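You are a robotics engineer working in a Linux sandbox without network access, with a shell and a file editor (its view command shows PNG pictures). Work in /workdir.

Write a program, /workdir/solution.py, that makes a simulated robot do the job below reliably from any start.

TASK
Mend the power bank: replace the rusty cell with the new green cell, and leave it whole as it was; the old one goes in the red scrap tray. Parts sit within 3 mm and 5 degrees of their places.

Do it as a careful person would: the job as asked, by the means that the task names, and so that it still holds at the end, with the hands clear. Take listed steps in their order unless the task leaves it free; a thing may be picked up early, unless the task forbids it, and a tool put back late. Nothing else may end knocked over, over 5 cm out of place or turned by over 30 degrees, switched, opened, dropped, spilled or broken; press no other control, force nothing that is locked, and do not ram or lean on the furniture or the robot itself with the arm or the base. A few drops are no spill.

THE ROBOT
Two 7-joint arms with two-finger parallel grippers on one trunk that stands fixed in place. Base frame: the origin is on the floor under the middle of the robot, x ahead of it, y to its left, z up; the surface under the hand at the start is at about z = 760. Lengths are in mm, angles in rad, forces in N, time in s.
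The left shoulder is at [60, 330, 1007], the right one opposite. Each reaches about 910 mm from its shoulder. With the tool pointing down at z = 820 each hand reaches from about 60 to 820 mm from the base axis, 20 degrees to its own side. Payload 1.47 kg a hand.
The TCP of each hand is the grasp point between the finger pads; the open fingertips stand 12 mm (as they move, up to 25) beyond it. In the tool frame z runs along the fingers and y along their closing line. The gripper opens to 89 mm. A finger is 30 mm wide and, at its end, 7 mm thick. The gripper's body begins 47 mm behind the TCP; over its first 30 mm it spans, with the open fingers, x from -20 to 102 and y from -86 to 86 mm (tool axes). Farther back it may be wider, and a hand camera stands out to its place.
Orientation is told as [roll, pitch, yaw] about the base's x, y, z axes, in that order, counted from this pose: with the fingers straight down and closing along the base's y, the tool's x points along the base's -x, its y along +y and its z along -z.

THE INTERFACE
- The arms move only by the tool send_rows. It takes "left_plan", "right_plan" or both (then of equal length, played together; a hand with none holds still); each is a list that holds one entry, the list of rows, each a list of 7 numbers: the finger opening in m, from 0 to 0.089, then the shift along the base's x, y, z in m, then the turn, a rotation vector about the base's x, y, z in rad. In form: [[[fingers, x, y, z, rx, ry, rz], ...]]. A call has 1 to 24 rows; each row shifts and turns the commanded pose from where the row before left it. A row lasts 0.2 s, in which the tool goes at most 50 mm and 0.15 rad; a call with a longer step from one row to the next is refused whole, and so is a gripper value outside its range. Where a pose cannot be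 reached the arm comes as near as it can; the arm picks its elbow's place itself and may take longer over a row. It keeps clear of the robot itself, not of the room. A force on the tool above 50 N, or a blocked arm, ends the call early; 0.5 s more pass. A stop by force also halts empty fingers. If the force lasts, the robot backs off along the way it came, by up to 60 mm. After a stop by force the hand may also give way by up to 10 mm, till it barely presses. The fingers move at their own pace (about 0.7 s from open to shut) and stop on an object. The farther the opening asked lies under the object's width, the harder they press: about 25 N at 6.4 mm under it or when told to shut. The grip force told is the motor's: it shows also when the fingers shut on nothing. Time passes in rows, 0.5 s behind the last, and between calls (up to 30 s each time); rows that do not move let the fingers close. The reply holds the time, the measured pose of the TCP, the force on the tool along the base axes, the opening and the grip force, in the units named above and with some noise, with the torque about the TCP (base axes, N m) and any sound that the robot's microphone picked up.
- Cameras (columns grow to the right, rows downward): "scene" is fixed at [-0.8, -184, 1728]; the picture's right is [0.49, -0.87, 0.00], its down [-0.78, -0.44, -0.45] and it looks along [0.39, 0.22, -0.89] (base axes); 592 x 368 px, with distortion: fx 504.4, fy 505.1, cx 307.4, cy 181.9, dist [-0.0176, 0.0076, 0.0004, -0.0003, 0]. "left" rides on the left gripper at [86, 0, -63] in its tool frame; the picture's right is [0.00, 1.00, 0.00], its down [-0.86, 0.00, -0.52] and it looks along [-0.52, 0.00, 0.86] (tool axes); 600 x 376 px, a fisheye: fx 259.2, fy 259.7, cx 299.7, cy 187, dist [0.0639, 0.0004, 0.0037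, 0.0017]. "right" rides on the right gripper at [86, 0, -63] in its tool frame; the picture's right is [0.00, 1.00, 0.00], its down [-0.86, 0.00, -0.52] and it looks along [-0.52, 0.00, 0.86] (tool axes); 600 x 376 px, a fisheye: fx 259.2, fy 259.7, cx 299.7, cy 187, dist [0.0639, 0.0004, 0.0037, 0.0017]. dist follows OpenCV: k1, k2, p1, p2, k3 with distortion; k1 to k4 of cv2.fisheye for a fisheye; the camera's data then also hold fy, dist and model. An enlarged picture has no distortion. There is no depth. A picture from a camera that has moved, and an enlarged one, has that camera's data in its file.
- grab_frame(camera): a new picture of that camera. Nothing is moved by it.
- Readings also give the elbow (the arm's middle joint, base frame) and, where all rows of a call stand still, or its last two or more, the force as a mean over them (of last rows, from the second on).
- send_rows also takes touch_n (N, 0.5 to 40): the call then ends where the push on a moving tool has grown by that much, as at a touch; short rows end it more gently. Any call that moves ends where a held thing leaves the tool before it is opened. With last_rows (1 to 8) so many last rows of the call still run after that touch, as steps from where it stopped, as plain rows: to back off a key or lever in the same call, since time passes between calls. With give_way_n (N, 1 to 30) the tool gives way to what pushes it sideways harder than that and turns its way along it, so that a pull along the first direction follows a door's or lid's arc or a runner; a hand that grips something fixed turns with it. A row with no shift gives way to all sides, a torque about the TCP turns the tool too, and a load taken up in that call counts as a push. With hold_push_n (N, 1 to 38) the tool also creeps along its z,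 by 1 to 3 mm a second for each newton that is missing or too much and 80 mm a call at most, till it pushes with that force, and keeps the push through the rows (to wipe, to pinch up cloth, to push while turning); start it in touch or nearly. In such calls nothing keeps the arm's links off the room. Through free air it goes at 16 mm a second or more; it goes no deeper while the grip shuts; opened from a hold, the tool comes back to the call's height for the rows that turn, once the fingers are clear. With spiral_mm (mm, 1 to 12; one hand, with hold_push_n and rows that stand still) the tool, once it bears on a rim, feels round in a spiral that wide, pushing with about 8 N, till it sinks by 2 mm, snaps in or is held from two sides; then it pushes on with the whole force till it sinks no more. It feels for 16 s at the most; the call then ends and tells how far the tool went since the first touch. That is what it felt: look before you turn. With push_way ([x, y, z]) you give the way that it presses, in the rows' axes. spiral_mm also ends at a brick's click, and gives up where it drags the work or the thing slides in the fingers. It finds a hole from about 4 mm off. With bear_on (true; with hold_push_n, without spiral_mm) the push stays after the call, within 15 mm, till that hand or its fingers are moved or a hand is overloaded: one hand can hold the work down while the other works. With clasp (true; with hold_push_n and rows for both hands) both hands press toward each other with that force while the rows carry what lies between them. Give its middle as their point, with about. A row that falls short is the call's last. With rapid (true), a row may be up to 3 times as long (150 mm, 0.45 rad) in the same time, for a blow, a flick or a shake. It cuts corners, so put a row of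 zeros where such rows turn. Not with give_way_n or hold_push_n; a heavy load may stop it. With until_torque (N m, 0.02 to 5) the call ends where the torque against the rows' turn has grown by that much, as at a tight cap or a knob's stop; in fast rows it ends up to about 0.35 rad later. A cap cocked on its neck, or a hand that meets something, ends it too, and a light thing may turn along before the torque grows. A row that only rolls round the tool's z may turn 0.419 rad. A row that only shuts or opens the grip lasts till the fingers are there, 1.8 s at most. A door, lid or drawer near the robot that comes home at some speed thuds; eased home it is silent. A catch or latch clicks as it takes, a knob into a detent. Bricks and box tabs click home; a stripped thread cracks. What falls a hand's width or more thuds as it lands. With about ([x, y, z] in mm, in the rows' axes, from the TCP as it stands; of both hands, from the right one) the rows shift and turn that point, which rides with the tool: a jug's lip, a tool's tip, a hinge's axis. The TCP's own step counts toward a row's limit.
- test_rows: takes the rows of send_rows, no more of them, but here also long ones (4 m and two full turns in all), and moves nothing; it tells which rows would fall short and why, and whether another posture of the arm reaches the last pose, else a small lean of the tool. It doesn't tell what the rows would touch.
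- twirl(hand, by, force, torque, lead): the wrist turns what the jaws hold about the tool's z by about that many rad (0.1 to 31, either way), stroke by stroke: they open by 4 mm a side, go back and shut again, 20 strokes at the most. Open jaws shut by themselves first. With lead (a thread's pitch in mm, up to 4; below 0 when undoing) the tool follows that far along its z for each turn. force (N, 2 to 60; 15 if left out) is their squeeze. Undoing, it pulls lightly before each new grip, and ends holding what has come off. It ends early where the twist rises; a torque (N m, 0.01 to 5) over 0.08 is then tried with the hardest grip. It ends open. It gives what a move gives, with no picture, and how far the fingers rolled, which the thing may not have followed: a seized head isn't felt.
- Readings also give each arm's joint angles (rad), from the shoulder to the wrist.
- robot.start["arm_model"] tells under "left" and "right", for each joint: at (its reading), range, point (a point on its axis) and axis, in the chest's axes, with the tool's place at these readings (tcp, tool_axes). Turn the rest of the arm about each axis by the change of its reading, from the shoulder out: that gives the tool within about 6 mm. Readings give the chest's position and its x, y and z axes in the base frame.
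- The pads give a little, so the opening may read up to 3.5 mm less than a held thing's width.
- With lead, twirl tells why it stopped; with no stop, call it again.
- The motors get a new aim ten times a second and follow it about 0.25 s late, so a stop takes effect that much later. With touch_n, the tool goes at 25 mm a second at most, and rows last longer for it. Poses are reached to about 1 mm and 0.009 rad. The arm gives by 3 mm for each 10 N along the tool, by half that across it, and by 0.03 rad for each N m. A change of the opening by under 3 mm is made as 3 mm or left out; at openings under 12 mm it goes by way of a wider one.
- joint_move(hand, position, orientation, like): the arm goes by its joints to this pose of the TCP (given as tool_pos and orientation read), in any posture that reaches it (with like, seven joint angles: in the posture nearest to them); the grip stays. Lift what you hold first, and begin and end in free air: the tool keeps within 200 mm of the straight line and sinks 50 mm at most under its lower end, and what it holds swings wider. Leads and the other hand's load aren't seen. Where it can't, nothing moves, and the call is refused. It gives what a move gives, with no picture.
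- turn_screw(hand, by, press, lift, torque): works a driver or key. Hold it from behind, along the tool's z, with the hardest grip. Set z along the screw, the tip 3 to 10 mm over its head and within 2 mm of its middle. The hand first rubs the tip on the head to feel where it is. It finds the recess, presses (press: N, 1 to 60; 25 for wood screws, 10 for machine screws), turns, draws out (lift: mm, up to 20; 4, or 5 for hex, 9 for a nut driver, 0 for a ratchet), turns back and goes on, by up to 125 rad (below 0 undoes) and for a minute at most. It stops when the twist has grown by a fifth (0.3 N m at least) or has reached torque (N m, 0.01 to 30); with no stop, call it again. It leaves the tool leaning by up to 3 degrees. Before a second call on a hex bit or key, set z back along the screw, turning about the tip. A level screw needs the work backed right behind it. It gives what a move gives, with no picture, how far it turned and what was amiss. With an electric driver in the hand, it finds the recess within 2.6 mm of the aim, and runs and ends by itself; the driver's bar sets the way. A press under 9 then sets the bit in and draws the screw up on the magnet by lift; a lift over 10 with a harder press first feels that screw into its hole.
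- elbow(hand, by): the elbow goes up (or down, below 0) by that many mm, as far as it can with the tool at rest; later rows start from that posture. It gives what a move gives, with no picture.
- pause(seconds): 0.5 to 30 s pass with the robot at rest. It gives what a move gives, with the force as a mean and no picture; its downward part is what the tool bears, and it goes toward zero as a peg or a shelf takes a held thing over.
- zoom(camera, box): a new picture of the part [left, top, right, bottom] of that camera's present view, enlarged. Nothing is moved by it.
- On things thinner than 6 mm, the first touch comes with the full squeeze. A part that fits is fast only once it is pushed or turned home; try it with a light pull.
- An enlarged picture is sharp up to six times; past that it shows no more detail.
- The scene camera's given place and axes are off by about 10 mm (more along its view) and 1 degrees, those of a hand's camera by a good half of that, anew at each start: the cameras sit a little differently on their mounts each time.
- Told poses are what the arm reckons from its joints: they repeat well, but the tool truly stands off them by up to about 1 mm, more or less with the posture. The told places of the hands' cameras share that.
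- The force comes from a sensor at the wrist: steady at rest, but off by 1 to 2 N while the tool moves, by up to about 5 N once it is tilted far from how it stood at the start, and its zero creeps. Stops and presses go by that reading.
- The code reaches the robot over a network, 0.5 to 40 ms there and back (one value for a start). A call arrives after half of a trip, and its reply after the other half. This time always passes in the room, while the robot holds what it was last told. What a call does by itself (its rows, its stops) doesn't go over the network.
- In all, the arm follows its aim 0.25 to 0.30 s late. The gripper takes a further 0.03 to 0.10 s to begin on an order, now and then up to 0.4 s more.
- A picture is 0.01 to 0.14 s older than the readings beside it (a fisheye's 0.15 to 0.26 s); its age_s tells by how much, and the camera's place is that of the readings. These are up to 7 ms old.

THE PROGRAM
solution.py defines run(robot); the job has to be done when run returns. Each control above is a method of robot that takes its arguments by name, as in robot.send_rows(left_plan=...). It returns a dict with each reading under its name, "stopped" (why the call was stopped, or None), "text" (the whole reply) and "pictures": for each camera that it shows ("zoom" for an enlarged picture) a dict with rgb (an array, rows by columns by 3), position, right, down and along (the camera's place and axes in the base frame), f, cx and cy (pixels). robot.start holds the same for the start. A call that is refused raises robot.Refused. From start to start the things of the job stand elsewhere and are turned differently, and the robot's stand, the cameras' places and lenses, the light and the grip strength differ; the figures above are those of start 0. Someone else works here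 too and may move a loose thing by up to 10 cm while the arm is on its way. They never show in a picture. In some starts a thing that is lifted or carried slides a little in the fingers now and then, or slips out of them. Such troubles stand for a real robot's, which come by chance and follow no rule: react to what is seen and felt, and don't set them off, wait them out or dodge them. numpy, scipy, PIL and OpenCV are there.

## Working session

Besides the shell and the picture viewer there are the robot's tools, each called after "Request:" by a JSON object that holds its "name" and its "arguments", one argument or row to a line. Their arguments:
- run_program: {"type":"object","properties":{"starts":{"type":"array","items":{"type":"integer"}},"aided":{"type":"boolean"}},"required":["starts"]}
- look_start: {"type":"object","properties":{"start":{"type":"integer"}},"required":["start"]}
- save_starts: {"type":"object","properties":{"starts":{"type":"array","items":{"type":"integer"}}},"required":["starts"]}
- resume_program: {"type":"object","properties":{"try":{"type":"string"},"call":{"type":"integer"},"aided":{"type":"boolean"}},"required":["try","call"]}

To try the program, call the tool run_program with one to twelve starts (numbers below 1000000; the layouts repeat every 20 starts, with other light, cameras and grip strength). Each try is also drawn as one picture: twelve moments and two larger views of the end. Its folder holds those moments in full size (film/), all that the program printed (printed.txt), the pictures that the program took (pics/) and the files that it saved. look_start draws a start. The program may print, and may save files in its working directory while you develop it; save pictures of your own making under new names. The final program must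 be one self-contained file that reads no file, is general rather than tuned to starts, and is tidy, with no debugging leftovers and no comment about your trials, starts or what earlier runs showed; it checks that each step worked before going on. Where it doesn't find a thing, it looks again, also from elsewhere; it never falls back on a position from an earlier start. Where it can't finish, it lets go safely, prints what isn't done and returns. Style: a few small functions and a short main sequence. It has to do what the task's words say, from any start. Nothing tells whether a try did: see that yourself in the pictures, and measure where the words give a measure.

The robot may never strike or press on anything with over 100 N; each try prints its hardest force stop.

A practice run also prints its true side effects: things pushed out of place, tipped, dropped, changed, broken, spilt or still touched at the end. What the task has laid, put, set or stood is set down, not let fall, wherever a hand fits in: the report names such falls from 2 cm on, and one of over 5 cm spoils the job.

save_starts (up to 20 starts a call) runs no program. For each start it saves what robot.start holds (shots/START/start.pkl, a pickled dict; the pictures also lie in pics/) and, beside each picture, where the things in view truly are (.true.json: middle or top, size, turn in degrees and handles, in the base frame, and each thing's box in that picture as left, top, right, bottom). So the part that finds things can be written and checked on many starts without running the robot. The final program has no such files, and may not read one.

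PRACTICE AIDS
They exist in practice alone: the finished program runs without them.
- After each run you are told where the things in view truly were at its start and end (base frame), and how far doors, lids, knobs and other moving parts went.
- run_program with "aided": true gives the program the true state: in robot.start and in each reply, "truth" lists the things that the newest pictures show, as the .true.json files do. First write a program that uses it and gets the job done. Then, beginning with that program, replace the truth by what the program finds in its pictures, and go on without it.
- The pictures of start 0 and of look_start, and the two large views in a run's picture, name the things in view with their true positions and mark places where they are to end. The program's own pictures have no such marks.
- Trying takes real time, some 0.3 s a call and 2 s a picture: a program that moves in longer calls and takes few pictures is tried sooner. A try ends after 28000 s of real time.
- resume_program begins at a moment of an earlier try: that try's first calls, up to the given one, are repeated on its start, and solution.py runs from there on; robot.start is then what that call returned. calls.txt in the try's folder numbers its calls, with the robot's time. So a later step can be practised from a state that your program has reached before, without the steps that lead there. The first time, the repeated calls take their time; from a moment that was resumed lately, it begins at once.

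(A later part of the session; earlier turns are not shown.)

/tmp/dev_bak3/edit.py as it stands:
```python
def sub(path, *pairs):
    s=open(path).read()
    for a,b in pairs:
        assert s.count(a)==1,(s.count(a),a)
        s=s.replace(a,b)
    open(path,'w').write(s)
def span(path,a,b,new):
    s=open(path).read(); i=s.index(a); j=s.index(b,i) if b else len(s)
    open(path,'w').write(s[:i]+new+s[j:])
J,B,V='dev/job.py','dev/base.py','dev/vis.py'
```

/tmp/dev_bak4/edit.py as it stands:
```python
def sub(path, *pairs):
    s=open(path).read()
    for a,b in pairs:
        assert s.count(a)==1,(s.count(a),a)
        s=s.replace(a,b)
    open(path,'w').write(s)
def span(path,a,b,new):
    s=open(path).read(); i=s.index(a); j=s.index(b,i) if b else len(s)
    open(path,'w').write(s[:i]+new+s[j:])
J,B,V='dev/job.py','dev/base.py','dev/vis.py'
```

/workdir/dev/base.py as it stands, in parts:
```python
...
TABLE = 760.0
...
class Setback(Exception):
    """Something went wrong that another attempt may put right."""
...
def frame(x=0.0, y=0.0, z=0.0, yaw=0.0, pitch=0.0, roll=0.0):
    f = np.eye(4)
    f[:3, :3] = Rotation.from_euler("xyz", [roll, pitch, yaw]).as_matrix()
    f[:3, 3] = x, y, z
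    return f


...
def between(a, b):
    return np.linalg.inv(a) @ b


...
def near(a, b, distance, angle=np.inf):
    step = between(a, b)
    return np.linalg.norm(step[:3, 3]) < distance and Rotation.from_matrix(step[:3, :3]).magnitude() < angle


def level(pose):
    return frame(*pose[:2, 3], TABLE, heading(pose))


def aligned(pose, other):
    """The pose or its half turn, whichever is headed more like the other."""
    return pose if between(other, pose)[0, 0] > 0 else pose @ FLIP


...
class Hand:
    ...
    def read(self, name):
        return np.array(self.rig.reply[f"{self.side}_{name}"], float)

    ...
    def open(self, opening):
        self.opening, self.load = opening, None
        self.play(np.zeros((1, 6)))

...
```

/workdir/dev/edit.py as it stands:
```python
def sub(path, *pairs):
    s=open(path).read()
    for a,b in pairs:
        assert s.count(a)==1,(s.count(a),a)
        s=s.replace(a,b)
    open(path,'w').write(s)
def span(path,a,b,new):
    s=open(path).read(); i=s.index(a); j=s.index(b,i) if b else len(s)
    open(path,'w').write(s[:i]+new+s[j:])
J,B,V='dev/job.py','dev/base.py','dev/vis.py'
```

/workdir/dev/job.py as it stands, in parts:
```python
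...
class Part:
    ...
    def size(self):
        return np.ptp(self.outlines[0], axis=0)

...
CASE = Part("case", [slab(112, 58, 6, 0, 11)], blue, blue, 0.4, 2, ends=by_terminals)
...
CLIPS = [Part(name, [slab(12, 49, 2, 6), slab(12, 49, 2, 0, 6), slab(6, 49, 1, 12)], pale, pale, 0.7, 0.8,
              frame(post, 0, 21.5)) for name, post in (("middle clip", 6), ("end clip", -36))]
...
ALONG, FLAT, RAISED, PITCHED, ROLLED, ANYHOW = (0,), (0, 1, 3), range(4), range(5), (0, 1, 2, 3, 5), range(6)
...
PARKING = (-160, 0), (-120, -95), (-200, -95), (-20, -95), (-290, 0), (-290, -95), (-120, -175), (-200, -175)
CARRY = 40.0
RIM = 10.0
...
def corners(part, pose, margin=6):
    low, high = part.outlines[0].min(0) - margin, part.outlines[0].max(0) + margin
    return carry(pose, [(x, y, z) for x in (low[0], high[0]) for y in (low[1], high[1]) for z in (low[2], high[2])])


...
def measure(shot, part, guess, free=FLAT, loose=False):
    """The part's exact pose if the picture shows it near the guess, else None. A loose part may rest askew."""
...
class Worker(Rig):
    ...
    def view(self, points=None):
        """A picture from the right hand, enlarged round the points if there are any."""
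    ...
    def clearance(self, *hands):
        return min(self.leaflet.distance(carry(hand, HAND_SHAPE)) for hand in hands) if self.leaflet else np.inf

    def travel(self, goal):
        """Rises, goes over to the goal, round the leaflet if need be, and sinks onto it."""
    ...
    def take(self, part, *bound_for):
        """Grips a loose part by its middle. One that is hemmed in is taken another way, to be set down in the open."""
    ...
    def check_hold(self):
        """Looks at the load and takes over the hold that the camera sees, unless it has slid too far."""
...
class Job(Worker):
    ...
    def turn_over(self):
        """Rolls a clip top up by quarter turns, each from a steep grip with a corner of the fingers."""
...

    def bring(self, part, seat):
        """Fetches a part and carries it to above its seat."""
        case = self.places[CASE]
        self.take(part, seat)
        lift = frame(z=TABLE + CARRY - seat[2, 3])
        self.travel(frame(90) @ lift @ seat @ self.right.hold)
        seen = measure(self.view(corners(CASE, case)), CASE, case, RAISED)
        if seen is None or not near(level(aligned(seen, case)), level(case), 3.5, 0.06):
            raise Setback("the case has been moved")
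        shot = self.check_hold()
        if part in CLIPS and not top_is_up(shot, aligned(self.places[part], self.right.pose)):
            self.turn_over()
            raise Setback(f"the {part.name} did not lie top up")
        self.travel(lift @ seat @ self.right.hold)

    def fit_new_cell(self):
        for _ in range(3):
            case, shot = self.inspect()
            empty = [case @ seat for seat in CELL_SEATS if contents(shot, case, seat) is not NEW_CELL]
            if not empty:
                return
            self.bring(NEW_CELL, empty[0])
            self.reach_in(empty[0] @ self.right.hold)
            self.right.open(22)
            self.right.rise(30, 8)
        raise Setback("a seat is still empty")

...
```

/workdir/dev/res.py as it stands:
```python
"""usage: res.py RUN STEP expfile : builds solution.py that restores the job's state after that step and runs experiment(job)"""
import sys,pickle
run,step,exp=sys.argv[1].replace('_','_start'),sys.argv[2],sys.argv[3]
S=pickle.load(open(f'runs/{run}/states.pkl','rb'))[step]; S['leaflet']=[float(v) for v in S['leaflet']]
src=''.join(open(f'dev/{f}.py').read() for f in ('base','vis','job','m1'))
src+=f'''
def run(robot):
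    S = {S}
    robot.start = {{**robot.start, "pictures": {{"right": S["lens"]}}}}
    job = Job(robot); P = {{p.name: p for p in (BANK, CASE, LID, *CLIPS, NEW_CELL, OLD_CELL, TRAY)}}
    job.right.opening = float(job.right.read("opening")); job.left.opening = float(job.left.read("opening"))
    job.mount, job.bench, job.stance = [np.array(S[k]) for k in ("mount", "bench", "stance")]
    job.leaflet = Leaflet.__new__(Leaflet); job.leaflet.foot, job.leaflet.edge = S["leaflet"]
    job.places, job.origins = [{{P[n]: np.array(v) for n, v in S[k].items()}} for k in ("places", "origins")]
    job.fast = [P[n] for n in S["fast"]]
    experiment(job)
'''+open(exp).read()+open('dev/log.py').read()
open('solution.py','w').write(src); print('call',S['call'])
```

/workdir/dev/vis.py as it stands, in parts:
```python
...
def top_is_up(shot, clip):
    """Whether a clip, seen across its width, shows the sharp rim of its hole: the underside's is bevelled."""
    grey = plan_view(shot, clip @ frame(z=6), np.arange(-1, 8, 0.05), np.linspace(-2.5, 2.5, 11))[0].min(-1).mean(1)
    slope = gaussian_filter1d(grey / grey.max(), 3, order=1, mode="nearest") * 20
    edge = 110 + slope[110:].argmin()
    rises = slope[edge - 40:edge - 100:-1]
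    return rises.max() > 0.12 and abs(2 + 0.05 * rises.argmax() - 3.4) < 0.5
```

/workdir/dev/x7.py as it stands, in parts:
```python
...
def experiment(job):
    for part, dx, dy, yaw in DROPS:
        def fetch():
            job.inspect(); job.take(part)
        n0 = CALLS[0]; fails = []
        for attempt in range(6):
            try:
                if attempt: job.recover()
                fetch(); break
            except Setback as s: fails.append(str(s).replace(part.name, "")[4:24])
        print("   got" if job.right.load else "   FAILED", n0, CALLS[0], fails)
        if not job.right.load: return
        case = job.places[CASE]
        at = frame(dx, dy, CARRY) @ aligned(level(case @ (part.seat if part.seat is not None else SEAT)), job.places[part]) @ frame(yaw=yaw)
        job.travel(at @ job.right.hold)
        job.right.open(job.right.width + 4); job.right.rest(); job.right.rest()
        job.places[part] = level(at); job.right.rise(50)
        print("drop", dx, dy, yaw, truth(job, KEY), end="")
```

```bash
cd /workdir && python - <<'E'
exec(open('dev/edit.py').read())
span(J,'    def bring(','    def fit_new_cell','''    def bring(self, part, seat):
        """Fetches a part and carries it round the case and in over its end, where a fall would do the least harm."""
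        def go(along, aside):
            hand = frame(z=TABLE + CARRY - seat[2, 3]) @ case @ frame(along, aside) @ between(case, seat) @ self.right.hold
            if not along or self.clearance(hand) > 20:
                self.travel(hand)

        case = aligned(level(self.places[CASE]), self.bench)
        self.take(part, seat)
        ends = np.array([-1, 1]) * (66 + part.size[0] / 2) - between(case, seat)[0, 3]
        go(np.clip(between(case, self.places[part])[0, 3] - between(case, seat)[0, 3], *ends), -90)
        go(0, -90)
        seen = measure(self.view(corners(CASE, case)), CASE, case, RAISED)
        if seen is None or not near(level(aligned(seen, case)), case, 3.5, 0.06):
            raise Setback("the case has been moved")
        shot = self.check_hold()
        if part in CLIPS and not top_is_up(shot, aligned(self.places[part], self.right.pose)):
            self.turn_over()
            raise Setback(f"the {part.name} did not lie top up")
        for along, aside in ((ends[1], -90), (ends[1], 0), (0, 0)):
            go(along, aside)

''')
sub(J,("CARRY = 40.0","CARRY = 35.0"))
E
cat > /tmp/e.py <<'E'
KEY, RANGE = "clip", 125
DROPS = [(CLIPS[k], dx, dy, yaw) for k, dx, dy, yaw in ((1,0,28,0),(1,0,22,0),(1,0,18,0),(1,0,13,0),(1,0,7,0),(1,0,0,0),(0,0,34,0),(0,0,21,0),(0,0,7,0),(0,0,0,0),(0,200,0,0))]
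E
sed -i 's/range(6)/range(3)/' dev/x7.py
cat /tmp/e.py dev/x7.py > /tmp/x.py; python dev/res.py 041_18 fit_new_cell /tmp/x.py
```

```text
call 193
```

Request:
{"name": "resume_program", "arguments": {
  "try": "041_start18",
  "call": 193,
  "aided": true
}}

```text
start 18: the program ran to its end; ended at 411 s after 120 calls; force stops 0; side effects: none; picture: runs/043_start18/film.png
truly, at the start (base frame, mm): power bank case middle [599.0, -92.0, 773.0], turned -89.0 degrees; green cell middle [497.0, 122.0, 769.0], turned 143.0 degrees; power bank lid middle [599.0, -92.0, 780.0], turned -89.0 degrees; red scrap tray top [487.0, 275.0, 764.0], turned -101.0 degrees; cell rest middle [481.0, 40.0, 766.0], turned -112.0 degrees; leaflet middle [654.0, 240.0, 893.0], turned -90.0 degrees; red scrap tray middle [487.0, 275.0, 772.0], turned -101.0 degrees; suction cup middle [800.0, -110.0, 781.0], turned 90.0 degrees
truly, at the end (base frame, mm): power bank case middle [498.0, -220.0, 773.0], turned -71.0 degrees; green cell middle [480.0, -212.0, 772.0], turned -71.0 degrees; cell clip middle [576.0, -311.0, 763.0], turned -87.0 degrees; cell clip middle [587.0, -411.0, 763.0], turned -90.0 degrees; power bank lid middle [492.0, -371.0, 770.0], turned -89.0 degrees; rusty cell middle [483.0, 257.0, 773.0], turned -101.0 degrees; red scrap tray top [487.0, 275.0, 764.0], turned -101.0 degrees; suction cup middle [800.0, -110.0, 781.0], turned 90.0 degrees; cell rest middle [481.0, 40.0, 766.0], turned -112.0 degrees; red scrap tray middle [487.0, 275.0, 772.0], turned -101.0 degrees
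   got 0 15 []
drop 0 28 0 [([-65, -2, 3], 175, 0)]   got 23 118 [' was hemmed in']
~~^^^^^^^^^^^^^^^^^^^^^^^^^^^^^^^^
  File "solution.py", line 192, in call
    raise Setback(f"the {part.name} slipped out of the fingers")
<run_path>.Setback: the end clip slipped out of the fingers
```

```bash
cd /workdir && ls && ls dev && wc -l dev/*.py
```

```text
__pycache__
dev
mont.py
pics
runs
shots
solution.py
start0
tab.py
base.py
caseerr.py
chaos.py
e1.py
e2.py
e3.py
e4.py
e5.py
e6.py
e7.py
e8.py
e9.py
edit.py
faces.py
job.py
lib.py
log.py
m1.py
m2.py
mk.sh
mkchaos.sh
ov.py
rep.py
res.py
seg.py
slips.py
story.py
t0.py
t1.py
t2.py
t3.py
t4.py
t5.py
tcase.py
tcell.py
tfalse.py
tin.py
vis.py
x1.py
x2.py
x3.py
x4.py
x5.py
x6.py
x7.py
  193 dev/base.py
   13 dev/caseerr.py
   23 dev/chaos.py
   12 dev/e1.py
   16 dev/e2.py
   20 dev/e3.py
    8 dev/e4.py
   22 dev/e5.py
   14 dev/e6.py
   29 dev/e7.py
   31 dev/e8.py
   10 dev/e9.py
   10 dev/edit.py
   32 dev/faces.py
  687 dev/job.py
   64 dev/lib.py
   96 dev/log.py
   22 dev/m1.py
   10 dev/m2.py
   27 dev/ov.py
   10 dev/rep.py
   18 dev/res.py
   10 dev/seg.py
   20 dev/slips.py
   16 dev/story.py
    7 dev/t0.py
   28 dev/t1.py
   22 dev/t2.py
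   10 dev/t3.py
   12 dev/t4.py
   16 dev/t5.py
   12 dev/tcase.py
   15 dev/tcell.py
   24 dev/tfalse.py
   20 dev/tin.py
  152 dev/vis.py
   16 dev/x1.py
   12 dev/x2.py
   15 dev/x3.py
   21 dev/x4.py
   13 dev/x5.py
   10 dev/x6.py
   22 dev/x7.py
 1840 total
```

```bash
cd /workdir && cat dev/base.py
```

```text
"""Mends the power bank. The right hand looks and works; the left hand is a vice while the snap fits are pulled off.

Lengths are in mm. A pose is a 4 x 4 matrix. A part's frame lies in the middle of its underside; a hand's frame lies at
its TCP, with z up the fingers and x away from the camera. A hold is the hand's pose in the frame of a part.
"""
from collections import namedtuple
from dataclasses import dataclass

import cv2
import numpy as np
from scipy.ndimage import gaussian_filter1d
from scipy.optimize import least_squares
from scipy.spatial import ConvexHull
from scipy.spatial.transform import Rotation

TABLE = 760.0
TURN = 2 * np.pi
FLIP = np.diag([-1.0, -1.0, 1.0, 1.0])


class Setback(Exception):
    """Something went wrong that another attempt may put right."""


# Geometry

def frame(x=0.0, y=0.0, z=0.0, yaw=0.0, pitch=0.0, roll=0.0):
    f = np.eye(4)
    f[:3, :3] = Rotation.from_euler("xyz", [roll, pitch, yaw]).as_matrix()
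    f[:3, 3] = x, y, z
    return f


def carry(f, points):
    return np.asarray(points, float) @ f[:3, :3].T + f[:3, 3]


def between(a, b):
    return np.linalg.inv(a) @ b


def heading(f):
    return np.arctan2(-f[0, 1], f[1, 1])


def wrap(angle):
    return (angle + np.pi) % TURN - np.pi


def near(a, b, distance, angle=np.inf):
    step = between(a, b)
    return np.linalg.norm(step[:3, 3]) < distance and Rotation.from_matrix(step[:3, :3]).magnitude() < angle


def level(pose):
    return frame(*pose[:2, 3], TABLE, heading(pose))


def aligned(pose, other):
    """The pose or its half turn, whichever is headed more like the other."""
    return pose if between(other, pose)[0, 0] > 0 else pose @ FLIP


def patch(pose, length, width):
    return tuple(pose[:2, 3]), (length, width), np.degrees(heading(pose))


def slab(length, width, radius, *heights):
    arcs = [(np.sign(np.cos(a + 1e-6 * s)) * (length / 2 - radius) + radius * np.cos(a),
             np.sign(np.sin(a + 1e-6 * s)) * (width / 2 - radius) + radius * np.sin(a))
            for a in np.arange(24) * TURN / 24 for s in (-1, 1)]
    return np.array([(x, y, z) for x, y in arcs for z in heights])


def rod(length, radius):
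    return np.array([(s * (length / 2 - cut), r * np.cos(a), radius + r * np.sin(a)) for s in (-1, 1)
                     for cut, r in ((0, radius - 1), (1, radius)) for a in np.arange(32) * TURN / 32])


# The robot

class Hand:
    def __init__(self, rig, side):
        self.rig, self.side, self.sign = rig, side, 1 if side == "left" else -1
        self.opening, self.load, self.hold, self.width = 88.0, None, None, 0

    def read(self, name):
        return np.array(self.rig.reply[f"{self.side}_{name}"], float)

    @property
    def pose(self):
        return frame(*self.read("tool_pos"), *self.read("orientation")[::-1])

    def from_shoulder(self, pose):
        x, y = pose[:2, 3] - [60, 330 * self.sign]
        return np.hypot(x, y), np.arctan2(y, x)

    def twist(self, pose):
        """The wrist's turn at a pose; its stop lies at 0 and at a full turn."""
        return (heading(pose) - self.from_shoulder(pose)[1]) % TURN

    def turn_to(self, goal):
        """The turn to the goal's heading that keeps off the wrist's stop."""
        now = np.pi + self.sign * self.read("joint angles")[6]
        rough = self.twist(goal) - now + self.from_shoulder(goal)[1] - self.from_shoulder(self.pose)[1]
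        return rough + wrap(heading(goal) - heading(self.pose) - rough)

    def play(self, steps, **options):
        rows = [[self.opening / 1000, *map(float, step)] for step in steps]
        for first in range(0, len(rows), 24):
            plan = {f"{self.side}_plan": [rows[first:first + 24]]}
            stopped = self.rig.call("send_rows", **plan, **options)["stopped"]
            if stopped:
                return stopped
        return None

    def move(self, goal, step=30.0, turn=None, **options):
        start = self.pose
        turn = wrap(heading(goal) - heading(start)) if turn is None else turn
        lean = [Rotation.from_matrix((frame(yaw=-heading(f)) @ f)[:3, :3]) for f in (start, goal)]
        tilt = (lean[1] * lean[0].inv()).as_rotvec()
        shift = goal[:3, 3] - start[:3, 3]
        n = int(max(np.linalg.norm(shift) / step, (abs(turn) + np.linalg.norm(tilt)) / 0.14)) + 1
        way = [Rotation.from_rotvec([0, 0, heading(start) + turn * t]) * Rotation.from_rotvec(tilt * t) * lean[0]
               for t in np.linspace(0, 1, n + 1)]
        return self.play([[*shift / n / 1000, *(b * a.inv()).as_rotvec()] for a, b in zip(way, way[1:])], **options)

    def swing(self, goal):
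        stopped = self.move(goal, 20 if self.load else 35, self.turn_to(goal))
        if stopped and not near(self.pose, goal, 8, 0.1):
            raise Setback(stopped)

    def rise(self, height, step=15.0):
        self.move(self.pose @ frame(z=height), step)

    def feel(self, goal, force=2.5):
        """Creeps down to the goal, trying twice where it is stopped. Returns how far short of the goal it got."""
        for attempt in range(5):
            before = self.pose
            if not self.move(goal, 4, touch_n=force) or (attempt and near(before, self.pose, 1)):
                break
        return between(goal, self.pose)[2, 3]

    def press(self, goal, force):
        self.move(goal, max(1, np.linalg.norm(between(goal, self.pose)[:3, 3]) / 23), touch_n=force)

    def rest(self):
        self.play(np.zeros((2, 6)))

    def settle(self, goal):
        for _ in range(4):
            self.move(goal, 15)
            if near(self.pose, goal, 0.45, 0.008):
                return

    def open(self, opening):
        self.opening, self.load = opening, None
        self.play(np.zeros((1, 6)))

    def grip(self, part, pose):
        self.width = part.width_in(between(pose, self.pose))
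        self.open(12 if 15 < self.width < 25 else 0)
        if abs(self.read("opening") - self.width) > 3:
            self.open(self.width + 5)
            raise Setback(f"the {part.name} is not between the fingers")
        self.load, self.hold, self.rig.places[part] = part, between(pose, self.pose), pose

    def release(self, margin=12):
        self.open(self.width + margin)
        self.rise(36)


class Rig:
    """The robot with its newest readings, the sounds that it has picked up, and where each part was last known to be."""

    def __init__(self, robot):
        self.robot, self.reply, self.heard, self.places = robot, robot.start, "", {}
        self.right, self.left = Hand(self, "right"), Hand(self, "left")

    def call(self, control, **arguments):
        try:
            self.reply = {**self.reply, **getattr(self.robot, control)(**arguments)}
        except self.robot.Refused as refusal:
            raise Setback(f"refused: {refusal}") from refusal
        self.heard += "".join(line for line in self.reply["text"].splitlines() if line.startswith("heard"))
        for hand in (self.right, self.left):
            if hand.load:
                self.places[hand.load] = hand.pose @ np.linalg.inv(hand.hold)
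                if hand.read("opening") < hand.width - 4.5:
                    part, hand.load = hand.load, None
                    self.places[part] = level(self.places[part])
                    raise Setback(f"the {part.name} slipped out of the fingers")
        return self.reply
```

```bash
cd /workdir && cat dev/vis.py
```

```text
# Pictures

Shot = namedtuple("Shot", "picture camera")


def pale(rgb):
    return (np.maximum(1.3 * rgb.min(-1) - 0.3 * rgb.max(-1), 0) / 200) ** 2


def blue(rgb):
    return 2 * (rgb[..., 2] - rgb[..., :2].max(-1)) / (rgb.max(-1) + 40)


def green(rgb):
    return 2 * (rgb[..., 1] - rgb[..., ::2].max(-1)) / (rgb.max(-1) + 40)


def red(rgb):
    return 1.5 * (rgb[..., 0] - rgb[..., 1:].max(-1)) / (rgb.max(-1) + 40)


def rusty(rgb):
    return np.minimum(red(rgb), 3 * (rgb[..., 1] - rgb[..., 2]) / (rgb.max(-1) + 40))


def crimson(rgb):
    return red(rgb) - np.maximum(rusty(rgb), 0)


def green_or_crimson(rgb):
    return np.maximum(green(rgb), crimson(rgb)).clip(0)


def pixels(picture, rays):
    """Pixel coordinates of directions given in the camera's axes."""
    x, y, z = np.moveaxis(rays, -1, 0)
    if picture.get("model") == "fisheye":
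        radius = np.hypot(x, y) + 1e-9
        angle = np.arctan2(radius, z)
        scale = angle * np.polyval([*picture["dist"][::-1], 1], angle ** 2) / radius
    else:
        scale = 1 / np.maximum(z, 1e-6)
    return np.stack([picture["f"] * x * scale + picture["cx"],
                     picture.get("fy", picture["f"]) * y * scale + picture["cy"]], -1).astype(np.float32)


def plan_view(shot, plane, xs, ys):
    """The picture redrawn on a grid in a plane, and the grid."""
    grid = np.dstack(np.meshgrid(xs, ys, [0.0], indexing="ij"))
    at = pixels(shot.picture, carry(between(shot.camera, plane), grid))
    return cv2.remap(shot.picture["rgb"].astype(np.float32), at, None, cv2.INTER_LINEAR), grid[..., :2].astype(np.float32)


def blobs(mask, grid):
    count, labels, stats, _ = cv2.connectedComponentsWithStats(mask.astype(np.uint8))
    return [grid[labels == k] for k in sorted(range(1, count), key=lambda k: -stats[k, 4]) if stats[k, 4] > 60]


def guesses(shot, part, plane, xs, ys):
    """Rough poses of the patches that have the colour and size of a part lying on the plane."""
    size, sides = part.size, np.sort(part.size[:2])
    rgb, grid = plan_view(shot, plane @ frame(z=part.outlines[0][:, 2].mean()), xs, ys)
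    strength = cv2.GaussianBlur(part.tint(rgb), (0, 0), 0.8)
    found = []
    for level in (0.25, 0.45, 0.7, 1.1, 0.12):
        for blob in blobs(strength > level, grid):
            (x, y), (a, b), angle = cv2.minAreaRect(blob)
            extra = np.sort([a, b]) - sides
            guess = plane @ frame(x, y, 0, np.radians(angle + 90 * ((a > b) != (size[0] > size[1]))))
            if np.all((extra > -0.3 * sides) & (extra < 12 + size[2])) and not any(near(guess, g, 2) for g in found):
                found.append(guess)
    return found


def tangents(shot, points, colour, reach):
    """Planes through the camera that graze a convex thing, sought within reach of where its outline should be."""
    local = carry(np.linalg.inv(shot.camera), points)
    depth = local[:, 2].mean()
    flat = local[:, :2] / np.maximum(local[:, 2:], 1) * depth
    hull = flat[ConvexHull(flat, qhull_options="QJ").vertices]
    sides = np.roll(hull, -1, 0) - hull
    lengths = np.linalg.norm(sides, axis=1)
    walk = (np.arange(160) + 0.5) / 160 * lengths.sum()
    side = np.searchsorted(np.cumsum(lengths), walk)
    along = sides[side] / lengths[side, None]
    spots = hull[side] + along * (walk - np.cumsum(lengths)[side] + lengths[side])[:, None]
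    out = along[:, ::-1] * [1, -1]
    offsets = np.linspace(-reach, reach, 121)
    blur = max(0.8 * depth / shot.picture["f"], 0.15)
    rgb, profile = shot.picture["rgb"].astype(np.float32), 0
    for slide in (-1.5 * blur, 0, 1.5 * blur):
        grid = (spots + slide * along)[:, None] + offsets[:, None] * out[:, None]
        at = pixels(shot.picture, np.dstack([grid, np.full(grid.shape[:2], depth)]))
        profile = profile + cv2.remap(rgb, at, None, cv2.INTER_LINEAR, borderMode=cv2.BORDER_REPLICATE) / 3
    sigma = blur / (reach / 60)
    fall = -gaussian_filter1d(colour(profile), sigma, order=1, mode="nearest") * sigma
    best = fall.argmax(1)
    found = (fall.max(1) > 0.025) & (best > 0) & (best < 120)
    planes = np.c_[out, -((spots * out).sum(1) + offsets[best]) / depth][found]
    return planes / np.linalg.norm(planes, axis=1, keepdims=True)


def gaps(planes, camera, pose, outline):
    return (carry(between(camera, pose), outline) @ planes.T).max(0)


def fit(shot, outline, colour, pose, free, reaches):
    """The share of an outline that can be laid on edges in the picture, and the pose that does it."""
    def moved(values):
        change = np.zeros(6)
        change[list(free)] = values
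        return pose @ frame(*change[:3], *change[3:] / 50)

    for reach in reaches:
        planes = tangents(shot, carry(pose, outline), colour, reach)
        if len(planes) < 30:
            return 0.0, pose
        best = least_squares(lambda v: np.r_[gaps(planes, shot.camera, moved(v), outline), 0.02 * v],
                             np.zeros(len(free)), loss="cauchy", f_scale=reach / 6)
        pose = moved(best.x)
    pixel = np.linalg.norm(pose[:3, 3] - shot.camera[:3, 3]) / shot.picture["f"]
    return np.sum(np.abs(best.fun[:len(planes)]) < 0.4 + pixel) / 160, pose


def by_terminals(shot, case):
    """The case's pose, headed to the end that has the red terminals."""
    def redness(way):
        return crimson(plan_view(shot, way @ frame(z=19), [13, 21], [-14.5, 14.5])[0]).mean()
    return max(case, case @ FLIP, key=redness)


def by_collar(shot, cell):
    """A cell's pose, headed to its red end and placed by the line where the green ends."""
    xs, found = np.arange(8, 42, 0.2), []
    for way in (cell, cell @ FLIP):
        rgb = np.hstack([plan_view(shot, way @ frame(z=9.1 + 9.1 * np.cos(a)), xs, [9.1 * np.sin(a)])[0]
                         for a in np.linspace(-0.7, 0.7, 7)])
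        sleeve, collar = [np.convolve(hue(rgb).clip(0, 0.4).mean(1), np.ones(20), "valid") for hue in (green, crimson)]
        match = sleeve[:-20] + collar[20:] + np.minimum(sleeve[:-20], collar[20:])
        found.append((match.max(), way @ frame((xs[match.argmax() + 20] - 23.3) * (match.max() > 12))))
    return max(found, key=lambda result: result[0])[1]


def top_is_up(shot, clip):
    """Whether a clip, seen across its width, shows the sharp rim of its hole: the underside's is bevelled."""
    grey = plan_view(shot, clip @ frame(z=6), np.arange(-1, 8, 0.05), np.linspace(-2.5, 2.5, 11))[0].min(-1).mean(1)
    slope = gaussian_filter1d(grey / grey.max(), 3, order=1, mode="nearest") * 20
    edge = 110 + slope[110:].argmin()
    rises = slope[edge - 40:edge - 100:-1]
    return rises.max() > 0.12 and abs(2 + 0.05 * rises.argmax() - 3.4) < 0.5
```

```bash
cd /workdir && sed -n 1,350p dev/job.py
```

```text
# The things

@dataclass(eq=False)
class Part:
    name: str
    outlines: list
    colour: object              # what sets its edge off from the surroundings
    tint: object                # what fills it
    least_score: float
    tips: float = 0             # height of the fingertips over its underside in a grip
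    seat: object = None         # its pose in the case
    ends: object = None         # what tells its ends apart

    @property
    def size(self):
        return np.ptp(self.outlines[0], axis=0)

    def width_in(self, hold):
        """Its width between the fingers."""
        return self.size[np.argmax(np.abs(hold[:2, 1]))]

    def grasp(self, along=0, yaw=0):
        return frame(z=self.tips + fingertips(self.width_in(frame(yaw=yaw))), yaw=yaw) @ frame(along)

    def holds(self):
        """Ways to grip it: by the middle, crosswise, and with the fingers flush with either end."""
        length, width = self.size[:2]
        return [self.grasp(side * min(abs(extent / 2 - 15) + 2, 30), yaw) for side in (0, 1, -1)
                for yaw, extent, gap in ((0, length, width), (np.pi / 2, width, length)) if gap < 70]


BANK = Part("power bank", [slab(111.2, 57.2, 5.6, 30.3)], pale, pale, 0.7, 13.4)
CASE = Part("case", [slab(112, 58, 6, 0, 11)], blue, blue, 0.4, 2, ends=by_terminals)
LID = Part("lid", [slab(111.2, 57.2, 5.6, 20.3)], pale, pale, 0.7, 3.4, frame(z=10))
CLIPS = [Part(name, [slab(12, 49, 2, 6), slab(12, 49, 2, 0, 6), slab(6, 49, 1, 12)], pale, pale, 0.7, 0.8,
              frame(post, 0, 21.5)) for name, post in (("middle clip", 6), ("end clip", -36))]
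NEW_CELL = Part("new cell", [rod(64.5, 9.1)], green_or_crimson, green, 0.33, 4, ends=by_collar)
OLD_CELL = Part("rusty cell", [rod(64.5, 9.1)], red, red, 0.4, 4)
TRAY = Part("scrap tray", [slab(130, 85, 9, 2, 24)], red, red, 0.4)

CELL_SEATS = frame(-15, 14.5, 2.6), frame(-15, -14.5, 2.6)
# What a fit may change, out of x, y, z, yaw, pitch and roll
ALONG, FLAT, RAISED, PITCHED, ROLLED, ANYHOW = (0,), (0, 1, 3), range(4), range(5), (0, 1, 2, 3, 5), range(6)

TABLETOP = frame(z=TABLE), np.arange(180, 900, 1.5), np.arange(-850, 500, 1.5)
LOOKOUTS = [frame(330, -140, 1100), frame(400, -400, 1100, -0.9), frame(300, 20, 1100), frame(400, -200, 1100, 1.57)]
LEFT_REST = frame(280, 480, 1100, np.pi / 2)
VICE = frame(16, 0, -7.5, pitch=np.pi / 2)
HAND_SHAPE = [(x, side * y, z) for side in (-1, 1) for x, y, z in [
    (-112, 18, 58), (-112, 18, 95), (-60, 18, 100), (58, 18, 82), (15, 45, -25), (-15, 45, -25), (15, 72, 45),
    (-15, 72, 45), *[(x, y, z) for x, y in ((-40, 16), (-20, 40), (20, 40), (40, 16)) for z in (100, 160, 220, 280)]]]
PARKING = (-160, 0), (-120, -95), (-200, -95), (-20, -95), (-290, 0), (-290, -95), (-120, -175), (-200, -175)
CARRY = 35.0
RIM = 10.0


def fingertips(opening):
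    return np.interp(opening, [0, 18, 30, 45, 58, 70, 89], [24.5, 25.2, 24.9, 23.3, 21.4, 18.8, 12])


def corners(part, pose, margin=6):
    low, high = part.outlines[0].min(0) - margin, part.outlines[0].max(0) + margin
    return carry(pose, [(x, y, z) for x in (low[0], high[0]) for y in (low[1], high[1]) for z in (low[2], high[2])])


def overhead(pose):
    """The hand's pose that has the camera nearly straight above a place."""
    return frame(pose[0, 3] - 70, pose[1, 3], TABLE + 100, np.pi)


def over(case, pose):
    return bool(np.all(np.abs(between(case, pose)[:2, 3]) < [58, 31]))


def best_fit(shot, part, pose, free):
    """The better of a close and a wide search. The close one may take the case's inner lip for its edge."""
    outlines = part.outlines[:2] if 2 in free else part.outlines      # a clip stands on edge on the table only
    close, wide = [max((fit(shot, outline, part.colour, pose @ frame(pitch=lean), free, reaches)
                        for outline in outlines for lean in ((0, 0.2, -0.2) if 4 in free else (0,))),
                       key=lambda result: result[0]) for reaches in ((3, 2, 1.5), (10, 5, 2.5, 1.5))]
    return close if close[0] >= wide[0] + 0.1 * (part is CASE) else wide


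def inside(shot, part, pose):
    """Colours from within a part's outline."""
    xs, ys, zs = part.outlines[0].T
    return plan_view(shot, pose @ frame(z=zs.mean()), *[np.linspace(-0.8, 0.8, 9) * v.max() for v in (xs, ys)])[0]


def measure(shot, part, guess, free=FLAT, loose=False):
    """The part's exact pose if the picture shows it near the guess, else None. A loose part may rest askew."""
    score, pose = best_fit(shot, part, guess, free)
    if loose and score < 0.75:
        askew = best_fit(shot, part, guess, ROLLED if part in CLIPS else ANYHOW)
        if askew[0] > 0.85 and askew[1][2, 3] > TABLE - 4:
            score, pose = askew
    if score < part.least_score or (part is not CASE and np.median(part.tint(inside(shot, part, pose))) < 0.12):
        return None
    return part.ends(shot, pose) if part.ends else pose


def spot(shot, part, plane, xs, ys, free=FLAT):
    poses = [measure(shot, part, guess, free, part in (BANK, LID)) for guess in guesses(shot, part, plane, xs, ys)]
    return [pose for pose in poses if pose is not None]


def lying_on(shot, case, part):
    """Poses of such parts that sit in the case or lie on top of it."""
    def gleam(pose):
        rgb = inside(shot, part, pose)
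        return part in CLIPS and np.median(rgb.min(-1) / (rgb.max(-1) + 1)) < 0.7

    span = np.arange(-100, 100, 1.0)
    poses = [] if part.seat is None else [measure(shot, part, way @ part.seat, RAISED) for way in (case, case @ FLIP)]
    poses += spot(shot, part, case @ frame(z=10 if part is LID else 20), span, span, RAISED)
    return [pose for pose in poses if pose is not None and over(case, pose) and not gleam(pose)]


def contents(shot, case, seat):
    """The cell that lies in a seat, by its colour, or None."""
    rgb = plan_view(shot, case @ seat @ frame(z=17), np.arange(-24, 17, 2), [-4, -2, 0, 2, 4])[0]
    return NEW_CELL if np.median(green(rgb)) > 0.15 else OLD_CELL if np.median(red(rgb)) > 0.12 else None


class Leaflet:
    """The leaning leaflet and the space behind it, which the hands keep out of."""

    def __init__(self, shot, tray):
        rgb, grid = plan_view(shot, *TABLETOP)
        white = (pale(rgb) > 0.22) & (grid[..., 0] > tray[0, 3])
        sheets = blobs(white, grid)
        if not sheets:
            raise Setback("the leaflet is not in sight")
        self.foot = np.median([sheets[0][sheets[0][:, 1] == y, 0].min() for y in np.unique(sheets[0][:, 1])])
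        margin = (white & (np.abs(grid[..., 0] - self.foot) < 25)).astype(np.uint8)
        self.edge = blobs(cv2.morphologyEx(margin, cv2.MORPH_CLOSE, np.ones((1, 5))), grid)[0][:, 1].min()

    def distance(self, points):
        x, y, z = np.transpose(points)
        return np.max([self.edge - y, 0.89 * (self.foot + 0.5 * (z - TABLE) - x), z - TABLE - 270], 0).min()

    def hides(self, shot, pose):
        return self.distance(np.linspace(shot.camera[:3, 3], pose[:3, 3], 80)) < -15


# Looking and handling

class Worker(Rig):
    def __init__(self, robot):
        super().__init__(robot)
        self.lens = lens = robot.start["pictures"]["right"]
        axes = self.right.pose[:3, :3].T @ np.c_[lens["right"], lens["down"], lens["along"]]
        self.mount = frame(-86, 0, 63, *Rotation.from_matrix(axes).as_euler("xyz")[::-1])
        self.leaflet, self.bench, self.fast, self.origins = None, None, [], {}

    def view(self, points=None):
        """A picture from the right hand, enlarged round the points if there are any."""
        self.right.rest()
        camera = self.right.pose @ self.mount
        if points is None:
            return Shot(self.call("grab_frame", camera="right")["pictures"]["right"], camera)
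        at = pixels(self.lens, carry(np.linalg.inv(camera), points))
        box = np.clip([*at.min(0) - 20, *at.max(0) + 20], [0, 0, 60, 60], [539, 315, 599, 375])
        return Shot(self.call("zoom", camera="right", box=[int(v) for v in box])["pictures"]["zoom"], camera)

    def sightings(self, shot, part):
        """Where the picture shows such a part lying on the table or on top of the open case."""
        poses = [pose for pose in spot(shot, part, *TABLETOP) if not (self.leaflet and self.leaflet.hides(shot, pose))]
        if CASE not in self.places or part in (BANK, CASE, TRAY):
            return poses
        case = self.places[CASE]
        return [pose for pose in poses if not over(case, pose)] + lying_on(shot, case, part)

    def mistaken(self, part, pose, shot):
        """Whether what was seen there is really the other clip, or a cell that sits in the case."""
        case, eye = level(self.places[CASE]), shot.camera[:3, 3]
        if part in CLIPS:
            others = [case @ clip.seat if clip in self.fast else self.places.get(clip) for clip in CLIPS if clip != part]
        else:
            others = [case @ seat for seat in CELL_SEATS if part is NEW_CELL]
        for other in others:
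            if other is not None:
                slid = frame(*(pose[:3, 3] - eye) * (other[2, 3] - pose[2, 3]) / (pose[2, 3] - eye[2])) @ pose
                if near(level(aligned(slid, other)), level(other), 6, 0.15):
                    return True
        return False

    def close_up(self, part, pose):
        """An enlarged picture of the place, and the pose of the loose part in it or None."""
        shot = self.view(corners(part, pose))
        free = RAISED if pose[2, 3] > TABLE + 5 or self.bench is None else FLAT
        seen = measure(shot, part, pose, free, loose=part not in (CASE, TRAY))
        return shot, None if seen is None or (CASE in self.places and self.mistaken(part, seen, shot)) else seen

    def find(self, part):
        """Looks for a part: from where the hand is, from higher up, then from the lookouts."""
        higher = frame(z=max(0, 980 - self.right.pose[2, 3])) @ self.right.pose
        last = self.places.get(part, self.right.pose)
        reach = 250 if part in CLIPS and part in self.places else np.inf
        for lookout in (self.right.pose, higher, *LOOKOUTS):
            self.travel(lookout)
            for pose in sorted(self.sightings(self.view(), part), key=lambda p: np.linalg.norm((p - last)[:2, 3])):
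                if near(pose, last, reach) and self.close_up(part, pose)[1] is not None:
                    self.places[part] = pose if part.ends else aligned(pose, last)
                    return self.places[part]
        raise Setback(f"the {part.name} is nowhere to be seen")

    def calibrate(self, bank):
        """Finds how the camera sits on the hand from views of the closed bank."""
        views, pose, span = [], bank, np.arange(-110, 110, 1.0)
        for x, y, z, yaw in ((-90, -60, 230, 1.57), (70, -30, 230, 1.57), (0, -10, 130, 1.57), (-10, -30, 140, 3.14),
                             (0, -20, 130, 4.71)):
            goal = frame(bank[0, 3] + x, bank[1, 3] + y, TABLE + z, yaw)
            while self.clearance(goal) < 20:
                goal = frame(y=-10) @ goal
            self.travel(goal)
            shot = self.view(corners(BANK, pose, 20))
            seen = [measure(shot, BANK, pose, RAISED), *spot(shot, BANK, pose, span, span, RAISED)]
            pose = next((pose for pose in seen if pose is not None), None)
            if pose is None:
                raise Setback("the power bank is not where it was")
            views.append((tangents(shot, carry(pose, BANK.outlines[0]), pale, 2), shot.camera))

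        def unpack(v):
            return frame(*v[:3], *v[3:6] / 100), bank @ frame(v[6], v[7], 0, v[8] / 50)

        def misfit(v):
            shift, pose = unpack(v)
            return np.concatenate([gaps(planes, camera @ shift, pose, BANK.outlines[0]) for planes, camera in views])

        values = np.zeros(9)
        for scale in (5, 1, 0.3):
            values = least_squares(misfit, values, loss="cauchy", f_scale=scale).x
        if np.percentile(np.abs(misfit(values)), 85) > 1.5:
            raise Setback("the views of the power bank do not agree")
        shift, self.places[BANK] = unpack(values)
        self.mount = self.mount @ shift

    def clearance(self, *hands):
        return min(self.leaflet.distance(carry(hand, HAND_SHAPE)) for hand in hands) if self.leaflet else np.inf

    def travel(self, goal):
        """Rises, goes over to the goal, round the leaflet if need be, and sinks onto it."""
        start, load = self.right.pose, self.right.load
        if near(start, goal, 15, 0.1):
            stops = [goal]
        else:
            height = max(start[2, 3], goal[2, 3], TABLE + CARRY + (load.grasp()[2, 3] if load else 35))
            start, above = [frame(z=height - pose[2, 3]) @ pose for pose in (start, goal)]
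            way = [frame(*start[:3, 3] * (1 - t) + above[:3, 3] * t, heading(start) + self.right.turn_to(goal) * t)
                   for t in np.linspace(0, 1, 30)]
            stops = [start, above, goal]
            if self.clearance(*way) < np.clip(self.clearance(way[0], way[-1]) - 1, 0, 20):
                corner = self.leaflet.foot - 100, self.leaflet.edge - 160, height
                stops[1:1] = frame(*corner, heading(start)), frame(*corner, heading(goal))
        for stop in stops:
            if not near(self.right.pose, stop, 2, 0.02):
                self.right.swing(stop)

    def best_hold(self, hold, *poses):
        """The hold or its half turn, whichever suits the wrist and the leaflet better with the part at these poses."""
        def ease(candidate):
            hands = [pose @ candidate for pose in poses]
            strain = max(0, *[abs(self.right.twist(hand) - np.pi) - np.pi + 0.6 for hand in hands])
            clear = self.clearance(*hands, *[frame(z=40) @ hand for hand in hands])
            return min(clear, 25) - 100 * strain + np.sin(heading(hands[0])) - 0.02 * abs(self.right.turn_to(hands[0]))
        return max(hold, hold @ FLIP, key=ease)

    def follow(self, part, hover):
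        """Hovers over a part, wherever it has got to, and measures it. Returns the picture."""
        for _ in range(6):
            pose = self.places[part] if part in self.places else self.find(part)
            self.travel(hover(pose))
            shot, seen = self.close_up(part, pose)
            if seen is None:
                self.find(part)
                continue
            self.places[part] = seen
            if near(hover(seen), self.right.pose, 8, 0.15):
                return shot
        raise Setback(f"the {part.name} could not be made out")

    def occupied(self, part, pose, length, width):
        """Whether another part is known to reach into such a rectangle of the table."""
        return any(cv2.rotatedRectangleIntersection(patch(pose, length, width), patch(place, *other.size[:2]))[0]
                   for other, place in self.places.items() if other is not part)

    def seize(self, part, pose, hand):
        """Grips a part with the hand at the given pose. Returns False if something is in the way of the fingers."""
        turn = frame(yaw=heading(between(pose, hand)))
        width = part.width_in(turn)
        self.right.open(width + np.clip(width / 2.5, 7, 13))
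        self.right.move(hand @ frame(z=32))
        self.right.settle(hand @ frame(z=28))
        if self.right.feel(hand, 3) > 3.5:
            self.right.move(hand @ frame(z=42))
            return False
        self.right.grip(part, pose)
        x, _, z = between(turn, self.right.hold)[:3, 3]
        self.right.hold = turn @ frame(x, 0, z)
        self.origins.setdefault(part, pose)
        return True

    def by_case(self, part, pose):
        """Whether a cell or a clip lies on or against the open case, so that its height and tilt are uncertain."""
        return part.size[:2].min() < 20 and CASE in self.places and bool(cv2.rotatedRectangleIntersection(
            patch(pose, *part.size[:2] + 20), patch(self.places[CASE], *CASE.size[:2]))[0])

    def pick_off(self, part):
        """Grips such a part at whatever height the fingers come to rest, sighting it from straight above."""
        for hold in sorted(part.holds(), key=part.width_in):
            pose = level(self.places[part])
            hand = pose @ self.best_hold(hold, pose)
            self.right.opening = part.width_in(hold) + 12
            self.travel(hand @ frame(z=48))
            lift = frame(z=self.right.feel(hand) + 1)
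            self.right.move(lift @ hand)
            try:
                return self.right.grip(part, lift @ pose)
            except Setback:
                self.follow(part, overhead)
        raise Setback(f"the {part.name} could not be got hold of")

    def take(self, part, *bound_for):
        """Grips a loose part by its middle. One that is hemmed in is taken another way, to be set down in the open."""
        def choice(pose):
            return min(holds, key=lambda k: self.occupied(part, pose @ holds[k], 33, part.width_in(holds[k]) + 30))

        def hand(pose):
            return pose @ self.best_hold(holds[choice(pose)], pose, *bound_for)

        def hover(pose):
            return overhead(pose) if self.by_case(part, pose) else hand(pose) @ frame(z=42)

        holds, self.right.opening = dict(enumerate(part.holds())), 70
        while holds and not self.right.load:
            self.follow(part, hover)
            pose = self.places[part]
            tried = choice(pose)
            if self.by_case(part, pose):
                self.pick_off(part)
            elif self.seize(part, pose, hand(pose)) and tried == 0:
                return
            del holds[tried]
        raise Setback(f"the {part.name} was hemmed in")

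    def check_hold(self):
        """Looks at the load and takes over the hold that the camera sees, unless it has slid too far."""
```

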